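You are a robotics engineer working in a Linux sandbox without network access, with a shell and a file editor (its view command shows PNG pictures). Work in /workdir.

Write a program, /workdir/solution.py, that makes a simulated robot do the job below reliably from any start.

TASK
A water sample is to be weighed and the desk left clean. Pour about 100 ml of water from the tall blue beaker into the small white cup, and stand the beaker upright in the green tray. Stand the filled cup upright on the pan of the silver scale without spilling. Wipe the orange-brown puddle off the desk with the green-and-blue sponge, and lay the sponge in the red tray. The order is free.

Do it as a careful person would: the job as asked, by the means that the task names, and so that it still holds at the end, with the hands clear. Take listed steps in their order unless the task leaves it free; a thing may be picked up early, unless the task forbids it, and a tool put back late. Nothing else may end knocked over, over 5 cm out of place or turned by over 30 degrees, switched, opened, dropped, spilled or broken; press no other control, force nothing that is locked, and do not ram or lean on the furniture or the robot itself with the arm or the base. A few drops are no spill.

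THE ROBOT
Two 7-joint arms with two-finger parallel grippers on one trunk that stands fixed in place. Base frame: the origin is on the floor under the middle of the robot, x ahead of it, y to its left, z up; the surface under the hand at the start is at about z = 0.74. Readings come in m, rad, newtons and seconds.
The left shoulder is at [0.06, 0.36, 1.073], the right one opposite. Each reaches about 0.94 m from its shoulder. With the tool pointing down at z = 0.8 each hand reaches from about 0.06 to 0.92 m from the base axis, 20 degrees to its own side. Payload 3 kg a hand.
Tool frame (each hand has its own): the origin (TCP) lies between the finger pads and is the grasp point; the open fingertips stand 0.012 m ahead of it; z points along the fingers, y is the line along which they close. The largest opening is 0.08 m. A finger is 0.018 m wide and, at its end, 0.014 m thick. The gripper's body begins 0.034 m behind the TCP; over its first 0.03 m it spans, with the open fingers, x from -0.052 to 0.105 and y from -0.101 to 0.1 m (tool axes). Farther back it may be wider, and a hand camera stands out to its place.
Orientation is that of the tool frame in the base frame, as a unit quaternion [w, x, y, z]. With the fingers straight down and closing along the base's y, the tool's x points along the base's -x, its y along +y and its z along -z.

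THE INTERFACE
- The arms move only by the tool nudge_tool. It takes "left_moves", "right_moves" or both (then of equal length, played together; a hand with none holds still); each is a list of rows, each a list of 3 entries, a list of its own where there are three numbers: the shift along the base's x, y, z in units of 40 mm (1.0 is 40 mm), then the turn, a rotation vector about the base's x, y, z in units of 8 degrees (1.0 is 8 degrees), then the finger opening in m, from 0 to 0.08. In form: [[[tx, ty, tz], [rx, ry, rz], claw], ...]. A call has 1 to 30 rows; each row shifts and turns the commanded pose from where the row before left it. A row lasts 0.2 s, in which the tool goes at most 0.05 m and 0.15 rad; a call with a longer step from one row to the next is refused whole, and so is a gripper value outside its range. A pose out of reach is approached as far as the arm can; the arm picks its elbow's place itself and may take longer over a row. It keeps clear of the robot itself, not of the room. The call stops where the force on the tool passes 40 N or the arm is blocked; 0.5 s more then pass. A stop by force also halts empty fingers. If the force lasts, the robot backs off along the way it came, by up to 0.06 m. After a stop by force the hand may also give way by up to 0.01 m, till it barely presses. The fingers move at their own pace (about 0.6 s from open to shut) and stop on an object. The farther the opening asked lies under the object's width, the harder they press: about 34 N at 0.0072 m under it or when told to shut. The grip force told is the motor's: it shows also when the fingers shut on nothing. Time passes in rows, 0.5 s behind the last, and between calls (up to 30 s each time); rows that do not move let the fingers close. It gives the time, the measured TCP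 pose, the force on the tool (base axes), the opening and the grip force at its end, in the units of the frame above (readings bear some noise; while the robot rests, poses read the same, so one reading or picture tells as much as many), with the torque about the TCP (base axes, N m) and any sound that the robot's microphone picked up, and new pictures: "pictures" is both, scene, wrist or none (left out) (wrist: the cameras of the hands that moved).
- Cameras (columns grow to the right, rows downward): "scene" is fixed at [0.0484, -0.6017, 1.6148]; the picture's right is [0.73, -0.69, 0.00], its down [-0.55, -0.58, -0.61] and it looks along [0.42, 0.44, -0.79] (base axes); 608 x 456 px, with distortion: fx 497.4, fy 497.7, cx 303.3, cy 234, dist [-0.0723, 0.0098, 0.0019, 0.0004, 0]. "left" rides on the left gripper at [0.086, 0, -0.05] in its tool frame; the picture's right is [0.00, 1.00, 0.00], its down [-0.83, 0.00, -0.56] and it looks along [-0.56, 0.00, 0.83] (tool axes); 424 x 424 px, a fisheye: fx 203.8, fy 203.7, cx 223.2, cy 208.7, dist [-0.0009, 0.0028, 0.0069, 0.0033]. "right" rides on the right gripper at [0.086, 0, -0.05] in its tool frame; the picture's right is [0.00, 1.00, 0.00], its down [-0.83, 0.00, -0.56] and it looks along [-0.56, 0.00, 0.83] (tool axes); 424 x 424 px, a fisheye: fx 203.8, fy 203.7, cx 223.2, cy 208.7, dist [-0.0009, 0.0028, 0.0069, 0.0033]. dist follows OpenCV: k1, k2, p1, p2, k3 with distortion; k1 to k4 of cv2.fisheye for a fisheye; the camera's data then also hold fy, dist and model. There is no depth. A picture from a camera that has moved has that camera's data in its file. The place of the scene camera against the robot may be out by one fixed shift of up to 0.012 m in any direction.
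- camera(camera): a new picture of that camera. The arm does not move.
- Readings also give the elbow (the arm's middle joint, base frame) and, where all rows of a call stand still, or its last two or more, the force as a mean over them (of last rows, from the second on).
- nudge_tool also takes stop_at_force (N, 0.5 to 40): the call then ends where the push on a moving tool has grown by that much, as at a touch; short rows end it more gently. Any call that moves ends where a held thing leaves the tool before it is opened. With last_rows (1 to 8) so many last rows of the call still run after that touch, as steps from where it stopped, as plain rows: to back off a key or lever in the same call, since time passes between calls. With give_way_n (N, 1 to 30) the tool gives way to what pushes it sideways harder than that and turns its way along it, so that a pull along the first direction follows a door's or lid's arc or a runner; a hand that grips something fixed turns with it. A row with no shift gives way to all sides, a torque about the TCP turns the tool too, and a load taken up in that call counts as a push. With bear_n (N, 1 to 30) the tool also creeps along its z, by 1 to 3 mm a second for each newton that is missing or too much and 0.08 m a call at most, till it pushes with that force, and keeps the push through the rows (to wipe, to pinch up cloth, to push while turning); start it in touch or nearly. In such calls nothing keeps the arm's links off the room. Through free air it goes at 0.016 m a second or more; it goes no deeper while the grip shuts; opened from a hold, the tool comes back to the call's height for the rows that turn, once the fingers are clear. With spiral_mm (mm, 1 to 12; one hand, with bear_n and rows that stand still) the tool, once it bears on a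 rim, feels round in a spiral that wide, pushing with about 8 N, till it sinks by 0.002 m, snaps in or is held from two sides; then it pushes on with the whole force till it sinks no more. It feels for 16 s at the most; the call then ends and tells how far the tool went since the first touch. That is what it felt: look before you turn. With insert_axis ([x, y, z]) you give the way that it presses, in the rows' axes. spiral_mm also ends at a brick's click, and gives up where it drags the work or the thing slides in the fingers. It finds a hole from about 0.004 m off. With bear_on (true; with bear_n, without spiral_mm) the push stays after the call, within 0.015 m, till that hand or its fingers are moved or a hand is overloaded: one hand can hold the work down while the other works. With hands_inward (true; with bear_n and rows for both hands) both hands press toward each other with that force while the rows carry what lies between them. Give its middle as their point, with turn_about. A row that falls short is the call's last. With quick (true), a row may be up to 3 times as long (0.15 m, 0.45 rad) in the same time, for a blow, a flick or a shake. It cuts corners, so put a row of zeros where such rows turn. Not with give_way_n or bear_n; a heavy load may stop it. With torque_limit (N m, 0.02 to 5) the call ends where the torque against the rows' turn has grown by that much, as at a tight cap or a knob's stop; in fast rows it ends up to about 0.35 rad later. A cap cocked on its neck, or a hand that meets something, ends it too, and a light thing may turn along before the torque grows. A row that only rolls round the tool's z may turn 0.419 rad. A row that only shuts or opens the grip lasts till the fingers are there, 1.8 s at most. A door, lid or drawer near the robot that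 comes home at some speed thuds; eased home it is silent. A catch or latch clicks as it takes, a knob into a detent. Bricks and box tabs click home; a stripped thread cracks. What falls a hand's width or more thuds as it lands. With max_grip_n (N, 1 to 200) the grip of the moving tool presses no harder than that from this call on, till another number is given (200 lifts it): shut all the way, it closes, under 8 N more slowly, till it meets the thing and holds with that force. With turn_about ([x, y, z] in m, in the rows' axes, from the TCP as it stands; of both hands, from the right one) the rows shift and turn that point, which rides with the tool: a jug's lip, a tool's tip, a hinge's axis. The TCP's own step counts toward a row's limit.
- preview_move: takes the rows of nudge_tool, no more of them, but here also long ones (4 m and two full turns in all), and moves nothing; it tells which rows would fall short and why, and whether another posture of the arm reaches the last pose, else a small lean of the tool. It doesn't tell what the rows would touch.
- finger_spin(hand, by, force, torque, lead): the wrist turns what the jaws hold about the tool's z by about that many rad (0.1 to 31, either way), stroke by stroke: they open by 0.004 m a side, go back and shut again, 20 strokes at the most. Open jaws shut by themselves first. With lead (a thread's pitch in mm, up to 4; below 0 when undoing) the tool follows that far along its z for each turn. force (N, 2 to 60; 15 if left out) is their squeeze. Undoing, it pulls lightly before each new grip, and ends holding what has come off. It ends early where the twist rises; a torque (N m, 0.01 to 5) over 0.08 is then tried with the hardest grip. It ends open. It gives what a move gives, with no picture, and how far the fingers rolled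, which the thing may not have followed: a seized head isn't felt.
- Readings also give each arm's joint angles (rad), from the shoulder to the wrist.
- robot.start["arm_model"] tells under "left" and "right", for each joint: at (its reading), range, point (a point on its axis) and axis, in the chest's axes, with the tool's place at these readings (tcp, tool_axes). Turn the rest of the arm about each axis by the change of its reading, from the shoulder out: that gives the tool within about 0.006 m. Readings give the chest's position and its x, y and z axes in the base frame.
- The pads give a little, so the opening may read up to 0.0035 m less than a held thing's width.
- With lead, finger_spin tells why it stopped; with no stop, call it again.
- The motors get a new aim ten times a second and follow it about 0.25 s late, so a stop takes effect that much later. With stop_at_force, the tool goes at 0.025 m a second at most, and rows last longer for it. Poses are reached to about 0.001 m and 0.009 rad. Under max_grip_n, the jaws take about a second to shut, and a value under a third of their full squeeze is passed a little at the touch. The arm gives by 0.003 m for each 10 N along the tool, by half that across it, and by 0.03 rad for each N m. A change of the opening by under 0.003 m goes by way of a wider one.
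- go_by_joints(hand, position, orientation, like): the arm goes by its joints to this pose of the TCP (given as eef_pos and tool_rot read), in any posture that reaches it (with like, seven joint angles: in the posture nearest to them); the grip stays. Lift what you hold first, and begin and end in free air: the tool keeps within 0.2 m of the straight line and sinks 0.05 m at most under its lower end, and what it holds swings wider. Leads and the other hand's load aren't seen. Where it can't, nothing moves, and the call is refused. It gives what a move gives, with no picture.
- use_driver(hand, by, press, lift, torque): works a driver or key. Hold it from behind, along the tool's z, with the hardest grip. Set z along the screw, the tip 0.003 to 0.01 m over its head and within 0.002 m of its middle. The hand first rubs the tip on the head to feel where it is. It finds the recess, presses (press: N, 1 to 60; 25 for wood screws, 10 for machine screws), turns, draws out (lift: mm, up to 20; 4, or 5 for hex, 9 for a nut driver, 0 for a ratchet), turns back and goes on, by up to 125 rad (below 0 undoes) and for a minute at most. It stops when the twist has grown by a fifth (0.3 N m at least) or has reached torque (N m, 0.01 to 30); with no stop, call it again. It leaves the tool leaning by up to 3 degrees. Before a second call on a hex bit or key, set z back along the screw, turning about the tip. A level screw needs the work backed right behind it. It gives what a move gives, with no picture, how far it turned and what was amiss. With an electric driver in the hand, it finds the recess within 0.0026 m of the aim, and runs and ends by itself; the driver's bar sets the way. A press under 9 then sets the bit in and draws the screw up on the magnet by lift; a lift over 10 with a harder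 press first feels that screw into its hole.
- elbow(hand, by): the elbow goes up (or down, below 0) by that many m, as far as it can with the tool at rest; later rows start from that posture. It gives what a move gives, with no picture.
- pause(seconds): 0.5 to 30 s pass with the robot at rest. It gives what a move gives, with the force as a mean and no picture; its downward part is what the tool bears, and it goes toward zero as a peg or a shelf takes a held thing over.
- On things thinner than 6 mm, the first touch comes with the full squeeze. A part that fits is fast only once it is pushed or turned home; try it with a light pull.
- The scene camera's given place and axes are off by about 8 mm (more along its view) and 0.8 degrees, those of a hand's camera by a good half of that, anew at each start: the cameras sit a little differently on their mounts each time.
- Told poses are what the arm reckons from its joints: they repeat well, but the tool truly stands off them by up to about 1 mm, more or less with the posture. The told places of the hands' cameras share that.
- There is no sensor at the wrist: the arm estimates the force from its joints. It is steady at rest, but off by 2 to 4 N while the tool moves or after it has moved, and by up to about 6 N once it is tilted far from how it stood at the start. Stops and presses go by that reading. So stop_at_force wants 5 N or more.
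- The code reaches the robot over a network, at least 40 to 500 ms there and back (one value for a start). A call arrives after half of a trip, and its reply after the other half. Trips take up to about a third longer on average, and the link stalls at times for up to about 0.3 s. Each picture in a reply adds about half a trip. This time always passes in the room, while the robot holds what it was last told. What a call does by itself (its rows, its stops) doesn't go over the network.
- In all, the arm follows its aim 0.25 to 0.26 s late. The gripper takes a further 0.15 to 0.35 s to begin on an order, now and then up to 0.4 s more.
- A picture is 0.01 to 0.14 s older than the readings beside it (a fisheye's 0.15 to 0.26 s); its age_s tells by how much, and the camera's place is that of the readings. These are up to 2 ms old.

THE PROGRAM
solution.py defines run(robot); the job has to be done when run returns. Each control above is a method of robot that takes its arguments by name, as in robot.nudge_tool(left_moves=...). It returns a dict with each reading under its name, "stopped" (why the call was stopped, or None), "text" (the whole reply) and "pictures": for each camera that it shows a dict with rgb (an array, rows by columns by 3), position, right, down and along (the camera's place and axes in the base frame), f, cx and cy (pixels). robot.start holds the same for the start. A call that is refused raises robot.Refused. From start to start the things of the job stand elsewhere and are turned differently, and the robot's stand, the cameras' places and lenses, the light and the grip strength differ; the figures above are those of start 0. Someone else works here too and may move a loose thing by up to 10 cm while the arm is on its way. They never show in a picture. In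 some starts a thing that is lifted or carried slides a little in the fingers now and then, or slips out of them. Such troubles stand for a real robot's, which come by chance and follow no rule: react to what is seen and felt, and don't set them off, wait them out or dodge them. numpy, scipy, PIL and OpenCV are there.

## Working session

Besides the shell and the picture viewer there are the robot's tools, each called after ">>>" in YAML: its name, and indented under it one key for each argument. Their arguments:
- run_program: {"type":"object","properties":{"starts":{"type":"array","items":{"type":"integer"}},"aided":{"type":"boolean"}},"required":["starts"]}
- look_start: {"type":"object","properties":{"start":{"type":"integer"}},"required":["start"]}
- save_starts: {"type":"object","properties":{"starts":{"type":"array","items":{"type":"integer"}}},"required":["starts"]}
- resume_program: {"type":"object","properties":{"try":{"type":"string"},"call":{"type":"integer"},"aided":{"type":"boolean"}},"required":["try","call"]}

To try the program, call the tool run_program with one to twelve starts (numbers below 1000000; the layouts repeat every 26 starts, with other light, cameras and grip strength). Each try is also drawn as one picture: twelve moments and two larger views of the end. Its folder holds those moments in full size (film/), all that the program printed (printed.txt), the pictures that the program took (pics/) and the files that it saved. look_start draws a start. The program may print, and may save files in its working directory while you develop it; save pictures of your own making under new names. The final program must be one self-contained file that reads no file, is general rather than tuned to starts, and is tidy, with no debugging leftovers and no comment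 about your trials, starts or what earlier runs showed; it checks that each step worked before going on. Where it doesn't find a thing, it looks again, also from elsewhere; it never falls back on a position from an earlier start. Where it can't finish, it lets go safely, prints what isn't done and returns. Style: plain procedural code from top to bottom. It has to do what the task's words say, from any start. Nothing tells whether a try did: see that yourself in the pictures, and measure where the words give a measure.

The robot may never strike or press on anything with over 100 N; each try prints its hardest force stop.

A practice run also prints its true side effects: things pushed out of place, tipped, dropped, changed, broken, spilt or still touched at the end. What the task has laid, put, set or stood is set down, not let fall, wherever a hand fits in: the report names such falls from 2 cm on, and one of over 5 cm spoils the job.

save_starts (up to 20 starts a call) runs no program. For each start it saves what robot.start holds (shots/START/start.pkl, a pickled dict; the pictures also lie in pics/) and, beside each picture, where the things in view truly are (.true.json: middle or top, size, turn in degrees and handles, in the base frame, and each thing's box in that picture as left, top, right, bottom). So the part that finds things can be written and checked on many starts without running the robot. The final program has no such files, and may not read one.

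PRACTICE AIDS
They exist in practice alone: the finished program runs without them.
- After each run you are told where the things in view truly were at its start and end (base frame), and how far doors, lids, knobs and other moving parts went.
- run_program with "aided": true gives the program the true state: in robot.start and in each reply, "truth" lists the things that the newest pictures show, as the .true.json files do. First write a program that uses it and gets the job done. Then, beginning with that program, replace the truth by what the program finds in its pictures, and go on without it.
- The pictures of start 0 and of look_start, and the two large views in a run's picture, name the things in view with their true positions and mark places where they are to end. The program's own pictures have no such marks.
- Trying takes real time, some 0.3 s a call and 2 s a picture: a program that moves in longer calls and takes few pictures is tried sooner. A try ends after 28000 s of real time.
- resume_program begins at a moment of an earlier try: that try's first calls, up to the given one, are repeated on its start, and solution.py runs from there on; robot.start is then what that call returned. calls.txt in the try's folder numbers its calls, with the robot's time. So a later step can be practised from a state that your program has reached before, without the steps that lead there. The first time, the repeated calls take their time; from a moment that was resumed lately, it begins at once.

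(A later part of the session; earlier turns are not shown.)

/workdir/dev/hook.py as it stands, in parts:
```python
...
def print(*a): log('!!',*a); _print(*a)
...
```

View /workdir/dev/v.png

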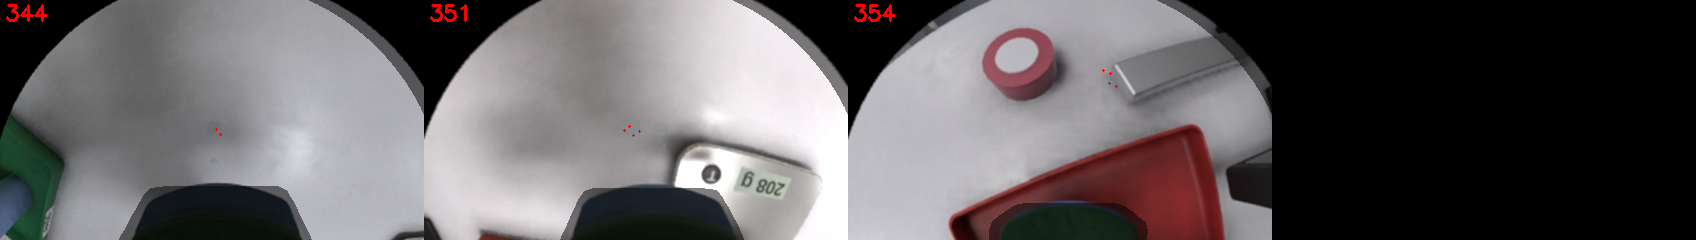

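>>> run_program:
  starts: [26022,52023,78024,104025,130002,260003,390006,520009,650010,780011,910017,936019]

```text
start 26022: the program ran to its end; ended at 318 s after 157 calls; force stops 0; side effects: none; picture: runs/056_start26022/film.png
truly, at the start (base frame, m): blue beaker middle [0.477, -0.163, 0.8], turned -74.0 degrees; small white cup middle [0.585, -0.217, 0.779], turned 160.0 degrees; green pass tray middle [0.563, -0.39, 0.752], turned 169.0 degrees; kitchen scale pan top [0.708, 0.17, 0.758], turned -90.0 degrees; sponge middle [0.509, 0.126, 0.756]; red rework tray middle [0.742, -0.021, 0.752], turned 177.0 degrees; small monitor middle [0.8, -0.404, 0.932], turned 90.0 degrees
truly, at the end (base frame, m): blue beaker middle [0.563, -0.389, 0.804], turned 46.0 degrees; small white cup middle [0.705, 0.171, 0.797], turned 162.0 degrees; green pass tray middle [0.563, -0.39, 0.752], turned 169.0 degrees; kitchen scale pan top [0.708, 0.17, 0.758], turned -90.0 degrees; sponge middle [0.709, -0.019, 0.76]; red rework tray middle [0.742, -0.021, 0.752], turned 177.0 degrees
truly, parts that move: kitchen scale tare button slides from 0 (shut) to 2 (open) mm: -0 at the start, -0 to -0 on the way, -0 at the end
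Done.

start 52023: the program ran to its end; ended at 272 s after 149 calls; force stops 0; side effects: none; picture: runs/056_start52023/film.png
truly, at the start (base frame, m): blue beaker middle [0.567, -0.054, 0.8], turned 6.0 degrees; small white cup middle [0.46, -0.103, 0.779], turned 56.0 degrees; green pass tray middle [0.513, -0.285, 0.752], turned -162.0 degrees; kitchen scale pan top [0.715, 0.22, 0.758], turned -90.0 degrees; sponge middle [0.325, 0.19, 0.756]; red rework tray middle [0.797, -0.01, 0.752], turned 90.0 degrees; small monitor middle [0.806, -0.354, 0.932], turned 90.0 degrees; kitchen scale tare button middle [0.611, 0.165, 0.759], slid to -0.0 (shut 0.0, open 0.002); kitchen scale middle [0.697, 0.22, 0.749], turned -90.0 degrees
truly, at the end (base frame, m): blue beaker middle [0.513, -0.284, 0.804], turned 134.0 degrees; small white cup middle [0.715, 0.221, 0.797], turned 63.0 degrees; green pass tray middle [0.513, -0.285, 0.752], turned -162.0 degrees; kitchen scale pan top [0.715, 0.22, 0.758], turned -90.0 degrees; sponge middle [0.794, 0.023, 0.76]; red rework tray middle [0.797, -0.01, 0.752], turned 90.0 degrees
truly, parts that move: kitchen scale tare button slides from 0 (shut) to 2 (open) mm: -0 at the start, -0 to -0 on the way, -0 at the end
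Done.

start 78024: the program ran to its end; ended at 260 s after 165 calls; force stops 0; side effects: none; picture: runs/056_start78024/film.png
truly, at the start (base frame, m): blue beaker middle [0.695, -0.214, 0.8], turned 58.0 degrees; small white cup middle [0.703, -0.043, 0.779], turned 113.0 degrees; green pass tray middle [0.48, -0.463, 0.752], turned -66.0 degrees; kitchen scale pan top [0.752, 0.22, 0.758], turned -90.0 degrees; sponge middle [0.329, 0.321, 0.756]; red rework tray middle [0.834, -0.01, 0.752], turned 90.0 degrees; kitchen scale tare button middle [0.648, 0.165, 0.759], slid to -0.0 (shut 0.0, open 0.002); kitchen scale middle [0.734, 0.22, 0.749], turned -90.0 degrees; small monitor middle [0.844, -0.354, 0.932], turned 90.0 degrees
truly, at the end (base frame, m): blue beaker middle [0.48, -0.462, 0.804], turned 62.0 degrees; small white cup middle [0.75, 0.221, 0.797], turned 118.0 degrees; green pass tray middle [0.48, -0.463, 0.752], turned -66.0 degrees; kitchen scale pan top [0.752, 0.22, 0.758], turned -90.0 degrees; sponge middle [0.833, 0.025, 0.76]; red rework tray middle [0.834, -0.01, 0.752], turned 90.0 degrees
truly, parts that move: kitchen scale tare button slides from 0 (shut) to 2 (open) mm: -0 at the start, -0 to -0 on the way, -0 at the end
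Done.

start 104025: the program ran to its end; ended at 240 s after 148 calls; force stops 0; side effects: none; picture: runs/056_start104025/film.png
truly, at the start (base frame, m): blue beaker middle [0.664, -0.433, 0.8], turned -119.0 degrees; small white cup middle [0.637, -0.094, 0.779], turned 83.0 degrees; green pass tray middle [0.472, -0.442, 0.752], turned 72.0 degrees; kitchen scale pan top [0.738, 0.22, 0.758], turned -90.0 degrees; sponge middle [0.552, 0.142, 0.756]; red rework tray middle [0.82, -0.01, 0.752], turned 90.0 degrees; small monitor middle [0.83, -0.354, 0.932], turned 90.0 degrees; kitchen scale tare button middle [0.634, 0.165, 0.759], slid to -0.0 (shut 0.0, open 0.002); kitchen scale middle [0.72, 0.22, 0.749], turned -90.0 degrees
truly, at the end (base frame, m): blue beaker middle [0.473, -0.441, 0.804], turned 55.0 degrees; small white cup middle [0.737, 0.221, 0.797], turned 80.0 degrees; green pass tray middle [0.472, -0.442, 0.752], turned 72.0 degrees; kitchen scale pan top [0.738, 0.22, 0.758], turned -90.0 degrees; sponge middle [0.822, 0.021, 0.76]; red rework tray middle [0.82, -0.01, 0.752], turned 90.0 degrees
truly, parts that move: kitchen scale tare button slides from 0 (shut) to 2 (open) mm: -0 at the start, -0 to -0 on the way, -0 at the end
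Done.

start 130002: the program ran to its end; ended at 326 s after 206 calls; force stops 0; side effects: none; picture: runs/056_start130002/film.png
truly, at the start (base frame, m): blue beaker middle [0.471, -0.195, 0.8], turned -82.0 degrees; small white cup middle [0.613, 0.076, 0.779], turned 0.0 degrees; green pass tray middle [0.461, -0.447, 0.752], turned -52.0 degrees; kitchen scale pan top [0.702, 0.27, 0.758], turned -90.0 degrees; sponge middle [0.332, 0.373, 0.756]; red rework tray middle [0.784, 0.04, 0.752], turned 90.0 degrees; small monitor middle [0.794, -0.304, 0.932], turned 90.0 degrees; kitchen scale tare button middle [0.598, 0.215, 0.759], slid to -0.0 (shut 0.0, open 0.002); kitchen scale middle [0.684, 0.27, 0.749], turned -90.0 degrees
truly, at the end (base frame, m): blue beaker middle [0.462, -0.446, 0.804], turned 151.0 degrees; small white cup middle [0.703, 0.269, 0.797], turned 4.0 degrees; green pass tray middle [0.461, -0.447, 0.752], turned -52.0 degrees; kitchen scale pan top [0.702, 0.27, 0.758], turned -90.0 degrees; sponge middle [0.782, 0.072, 0.76]; red rework tray middle [0.784, 0.04, 0.752], turned 90.0 degrees
truly, parts that move: kitchen scale tare button slides from 0 (shut) to 2 (open) mm: -0 at the start, -0 to -0 on the way, -0 at the end
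Trouble: the beaker slid in the right hand
Done.

start 260003: the program ran to its end; ended at 287 s after 148 calls; force stops 0; side effects: none; picture: runs/056_start260003/film.png
truly, at the start (base frame, m): blue beaker middle [0.503, -0.004, 0.8], turned 160.0 degrees; small white cup middle [0.469, 0.141, 0.779], turned -158.0 degrees; green pass tray middle [0.397, -0.304, 0.752], turned 50.0 degrees; kitchen scale pan top [0.568, 0.308, 0.758], turned -90.0 degrees; sponge middle [0.367, 0.268, 0.756]; red rework tray middle [0.65, 0.078, 0.752], turned 90.0 degrees; small monitor middle [0.659, -0.266, 0.932], turned 90.0 degrees; kitchen scale tare button middle [0.464, 0.253, 0.759], slid to -0.0 (shut 0.0, open 0.002); kitchen scale middle [0.55, 0.308, 0.749], turned -90.0 degrees; guide rail middle [0.778, -0.061, 0.751], turned 98.0 degrees
truly, at the end (base frame, m): blue beaker middle [0.397, -0.304, 0.804], turned 145.0 degrees; small white cup middle [0.567, 0.308, 0.797], turned -151.0 degrees; green pass tray middle [0.397, -0.304, 0.752], turned 50.0 degrees; kitchen scale pan top [0.568, 0.308, 0.758], turned -90.0 degrees; sponge middle [0.65, 0.112, 0.76]; red rework tray middle [0.65, 0.078, 0.752], turned 90.0 degrees; small monitor middle [0.659, -0.266, 0.932], turned 90.0 degrees; kitchen scale tare button middle [0.464, 0.253, 0.759], slid to -0.0 (shut 0.0, open 0.002); kitchen scale middle [0.55, 0.308, 0.749], turned -90.0 degrees
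truly, parts that move: kitchen scale tare button slides from 0 (shut) to 2 (open) mm: -0 at the start, -0 to -0 on the way, -0 at the end
Done.

start 390006: the program ran to its end; ended at 332 s after 203 calls; force stops 0; side effects: none; picture: runs/056_start390006/film.png
truly, at the start (base frame, m): blue beaker middle [0.552, -0.158, 0.8], turned -148.0 degrees; small white cup middle [0.394, -0.198, 0.779], turned -38.0 degrees; green pass tray middle [0.418, -0.402, 0.752], turned 139.0 degrees; kitchen scale pan top [0.607, 0.22, 0.758], turned -90.0 degrees; sponge middle [0.403, 0.271, 0.756]; red rework tray middle [0.689, -0.01, 0.752], turned 90.0 degrees; small monitor middle [0.698, -0.354, 0.932], turned 90.0 degrees; kitchen scale middle [0.589, 0.22, 0.749], turned -90.0 degrees; kitchen scale tare button middle [0.503, 0.165, 0.759], slid to -0.0 (shut 0.0, open 0.002)
truly, at the end (base frame, m): blue beaker middle [0.416, -0.403, 0.804], turned -151.0 degrees; small white cup middle [0.608, 0.219, 0.797], turned -39.0 degrees; green pass tray middle [0.418, -0.402, 0.752], turned 139.0 degrees; kitchen scale pan top [0.607, 0.22, 0.758], turned -90.0 degrees; sponge middle [0.69, 0.003, 0.76]; red rework tray middle [0.689, -0.01, 0.752], turned 90.0 degrees; small monitor middle [0.698, -0.354, 0.932], turned 90.0 degrees
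truly, parts that move: kitchen scale tare button slides from 0 (shut) to 2 (open) mm: -0 at the start, -0 to -0 on the way, -0 at the end
Trouble: the beaker slid in the right hand
Done.

start 520009: the program ran to its end; ended at 309 s after 159 calls; force stops 0; side effects: none; picture: runs/056_start520009/film.png
truly, at the start (base frame, m): blue beaker middle [0.491, -0.245, 0.8], turned -8.0 degrees; small white cup middle [0.49, -0.121, 0.779], turned -81.0 degrees; green pass tray middle [0.403, -0.407, 0.752], turned -159.0 degrees; kitchen scale pan top [0.568, 0.208, 0.758], turned -90.0 degrees; sponge middle [0.367, 0.127, 0.756]; red rework tray middle [0.776, 0.162, 0.752], turned 92.0 degrees; small monitor middle [0.659, -0.366, 0.932], turned 90.0 degrees; kitchen scale middle [0.55, 0.208, 0.749], turned -90.0 degrees; kitchen scale tare button middle [0.464, 0.153, 0.759], slid to -0.0 (shut 0.0, open 0.002); wire spool middle [0.798, -0.016, 0.755], turned 90.0 degrees
truly, at the end (base frame, m): blue beaker middle [0.406, -0.409, 0.804], turned -50.0 degrees; small white cup middle [0.565, 0.208, 0.797], turned -79.0 degrees; green pass tray middle [0.403, -0.407, 0.752], turned -159.0 degrees; kitchen scale pan top [0.568, 0.208, 0.758], turned -90.0 degrees; sponge middle [0.776, 0.193, 0.76]; red rework tray middle [0.776, 0.162, 0.752], turned 92.0 degrees; small monitor middle [0.659, -0.366, 0.932], turned 90.0 degrees
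truly, parts that move: kitchen scale tare button slides from 0 (shut) to 2 (open) mm: -0 at the start, -0 to -0 on the way, -0 at the end
Done.

start 650010: the program ran to its end; ended at 260 s after 157 calls; force stops 0; side effects: none; picture: runs/056_start650010/film.png
truly, at the start (base frame, m): blue beaker middle [0.558, -0.372, 0.8], turned -62.0 degrees; small white cup middle [0.594, -0.203, 0.779], turned 116.0 degrees; green pass tray middle [0.364, -0.431, 0.752], turned 74.0 degrees; kitchen scale pan top [0.652, 0.22, 0.758], turned -90.0 degrees; sponge middle [0.485, -0.053, 0.756]; red rework tray middle [0.703, 0.03, 0.752], turned -177.0 degrees; small monitor middle [0.744, -0.354, 0.932], turned 90.0 degrees; kitchen scale tare button middle [0.548, 0.165, 0.759], slid to -0.0 (shut 0.0, open 0.002); kitchen scale middle [0.634, 0.22, 0.749], turned -90.0 degrees
truly, at the end (base frame, m): blue beaker middle [0.364, -0.432, 0.804], turned -120.0 degrees; small white cup middle [0.651, 0.221, 0.797], turned 118.0 degrees; green pass tray middle [0.364, -0.431, 0.752], turned 74.0 degrees; kitchen scale pan top [0.652, 0.22, 0.758], turned -90.0 degrees; sponge middle [0.705, 0.029, 0.76]; red rework tray middle [0.703, 0.03, 0.752], turned -177.0 degrees; small monitor middle [0.744, -0.354, 0.932], turned 90.0 degrees
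truly, parts that move: kitchen scale tare button slides from 0 (shut) to 2 (open) mm: -0 at the start, -0 to -0 on the way, -0 at the end
Done.

start 780011: the program ran to its end; ended at 237 s after 158 calls; force stops 0; side effects: none; picture: runs/056_start780011/film.png
truly, at the start (base frame, m): blue beaker middle [0.474, -0.005, 0.8], turned -71.0 degrees; small white cup middle [0.476, -0.108, 0.779], turned -26.0 degrees; green pass tray middle [0.32, -0.498, 0.752], turned -22.0 degrees; kitchen scale pan top [0.568, 0.208, 0.758], turned -90.0 degrees; sponge middle [0.355, 0.154, 0.756]; red rework tray middle [0.643, 0.026, 0.752], turned -3.0 degrees; small monitor middle [0.659, -0.366, 0.932], turned 90.0 degrees; kitchen scale tare button middle [0.464, 0.153, 0.759], slid to -0.0 (shut 0.0, open 0.002); kitchen scale middle [0.55, 0.208, 0.749], turned -90.0 degrees; guide rail middle [0.778, -0.161, 0.751], turned 98.0 degrees
truly, at the end (base frame, m): blue beaker middle [0.321, -0.498, 0.804], turned -93.0 degrees; small white cup middle [0.567, 0.209, 0.797], turned -25.0 degrees; green pass tray middle [0.32, -0.498, 0.752], turned -22.0 degrees; kitchen scale pan top [0.568, 0.208, 0.758], turned -90.0 degrees; sponge middle [0.613, 0.028, 0.76]; red rework tray middle [0.643, 0.026, 0.752], turned -3.0 degrees; small monitor middle [0.659, -0.366, 0.932], turned 90.0 degrees
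truly, parts that move: kitchen scale tare button slides from 0 (shut) to 2 (open) mm: -0 at the start, -0 to -0 on the way, -0 at the end
Done.

start 910017: the program ran to its end; ended at 260 s after 158 calls; force stops 0; side effects: none; picture: runs/056_start910017/film.png
truly, at the start (base frame, m): blue beaker middle [0.523, 0.006, 0.8], turned 178.0 degrees; small white cup middle [0.497, 0.178, 0.779], turned 62.0 degrees; green pass tray middle [0.64, -0.301, 0.752], turned 81.0 degrees; kitchen scale pan top [0.738, 0.27, 0.758], turned -90.0 degrees; sponge middle [0.333, 0.386, 0.756]; red rework tray middle [0.82, 0.04, 0.752], turned 90.0 degrees; small monitor middle [0.83, -0.304, 0.932], turned 90.0 degrees; kitchen scale tare button middle [0.634, 0.215, 0.759], slid to -0.0 (shut 0.0, open 0.002); kitchen scale middle [0.72, 0.27, 0.749], turned -90.0 degrees
truly, at the end (base frame, m): blue beaker middle [0.633, -0.341, 0.804], turned 110.0 degrees; small white cup middle [0.736, 0.27, 0.797], turned 62.0 degrees; green pass tray middle [0.64, -0.301, 0.752], turned 81.0 degrees; kitchen scale pan top [0.738, 0.27, 0.758], turned -90.0 degrees; sponge middle [0.818, 0.073, 0.76]; red rework tray middle [0.82, 0.04, 0.752], turned 90.0 degrees
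truly, parts that move: kitchen scale tare button slides from 0 (shut) to 2 (open) mm: -0 at the start, -0 to -0 on the way, -0 at the end
Done.

start 936019: the program ran to its end; ended at 253 s after 148 calls; force stops 0; side effects: none; picture: runs/056_start936019/film.png
truly, at the start (base frame, m): blue beaker middle [0.551, -0.061, 0.8], turned -97.0 degrees; small white cup middle [0.608, 0.067, 0.779], turned 72.0 degrees; green pass tray middle [0.618, -0.412, 0.752], turned 122.0 degrees; kitchen scale pan top [0.738, 0.27, 0.758], turned -90.0 degrees; sponge middle [0.398, 0.21, 0.756]; red rework tray middle [0.783, 0.053, 0.752], turned -171.0 degrees; small monitor middle [0.829, -0.304, 0.932], turned 90.0 degrees; kitchen scale tare button middle [0.634, 0.215, 0.759], slid to -0.0 (shut 0.0, open 0.002); kitchen scale middle [0.72, 0.27, 0.749], turned -90.0 degrees
truly, at the end (base frame, m): blue beaker middle [0.618, -0.41, 0.804], turned 31.0 degrees; small white cup middle [0.738, 0.269, 0.797], turned 77.0 degrees; green pass tray middle [0.618, -0.412, 0.752], turned 122.0 degrees; kitchen scale pan top [0.738, 0.27, 0.758], turned -90.0 degrees; sponge middle [0.752, 0.047, 0.76]; red rework tray middle [0.783, 0.053, 0.752], turned -171.0 degrees
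truly, parts that move: kitchen scale tare button slides from 0 (shut) to 2 (open) mm: -0 at the start, -0 to -0 on the way, -0 at the end
Done.
```

```bash
cd /workdir; export PYTHONPATH=dev:$PYTHONPATH; python dev/endcheck.py 056; cmp solution.py dev/final_c.py && echo same
```

```text
same
```

View /workdir/dev/v.png

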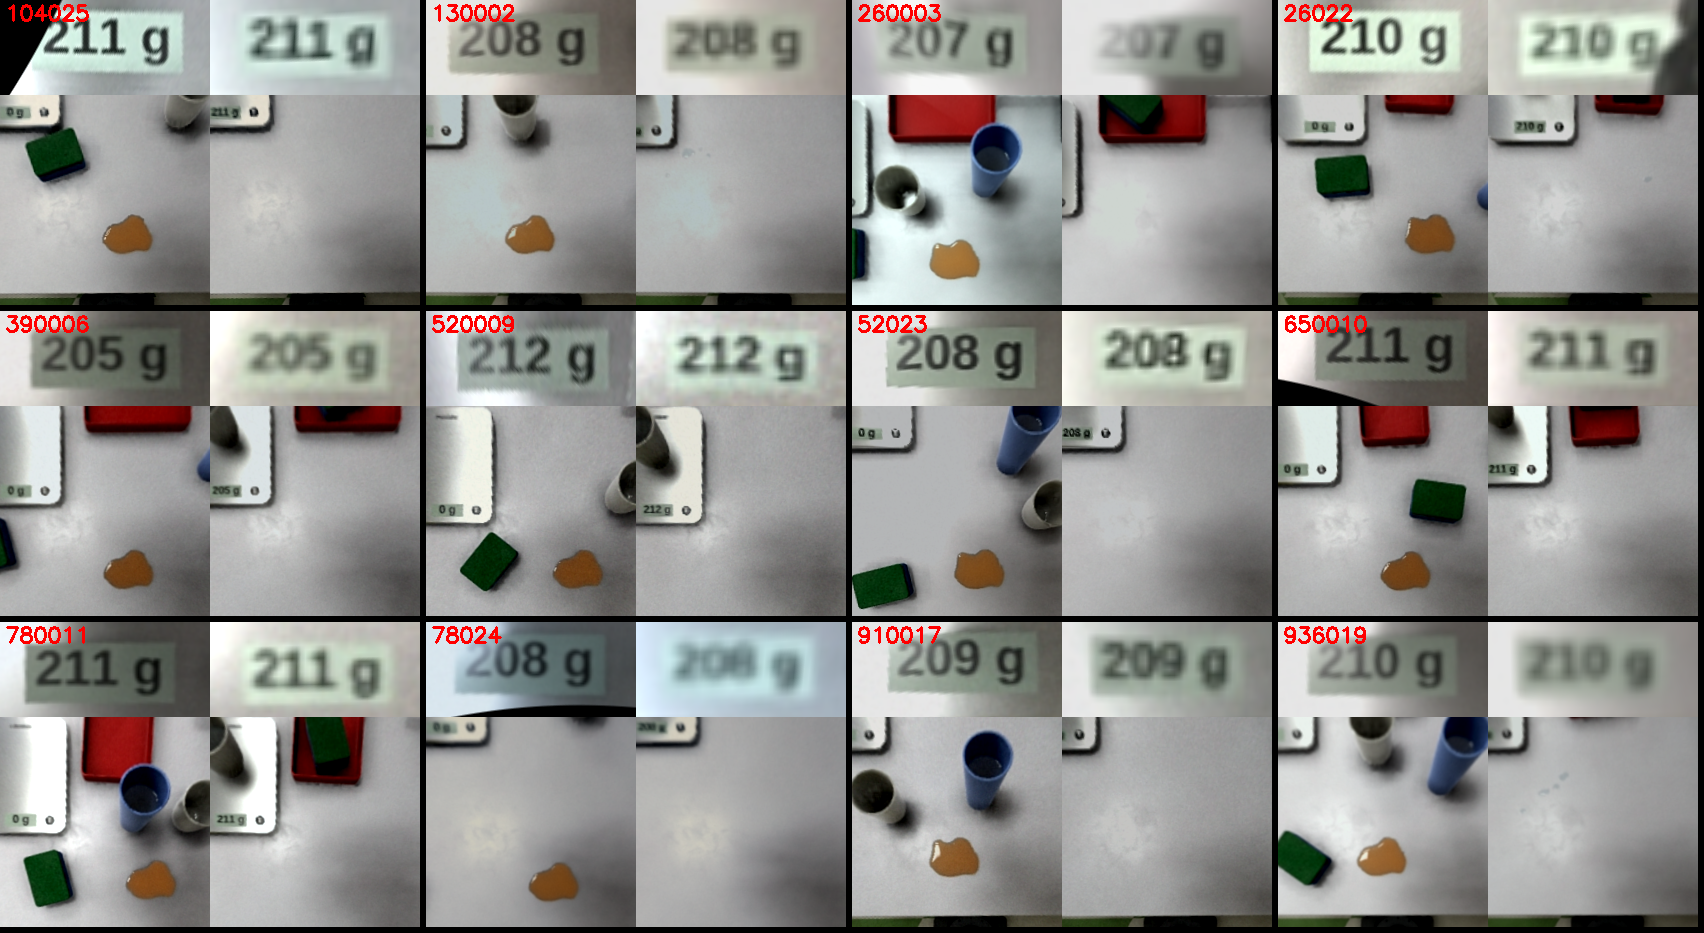

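```bash
cd /workdir && cmp solution.py dev/final_c.py && echo "identical to tested build" && wc -l solution.py && python3 -c "import ast;ast.parse(open('solution.py').read());print('parses')" && (grep -nE "open\(|pickle|json|truth|imwrite|imread|np\.save|np\.load" solution.py || echo "no file access or truth use")
```

```text
identical to tested build
1279 solution.py
parses
no file access or truth use
```

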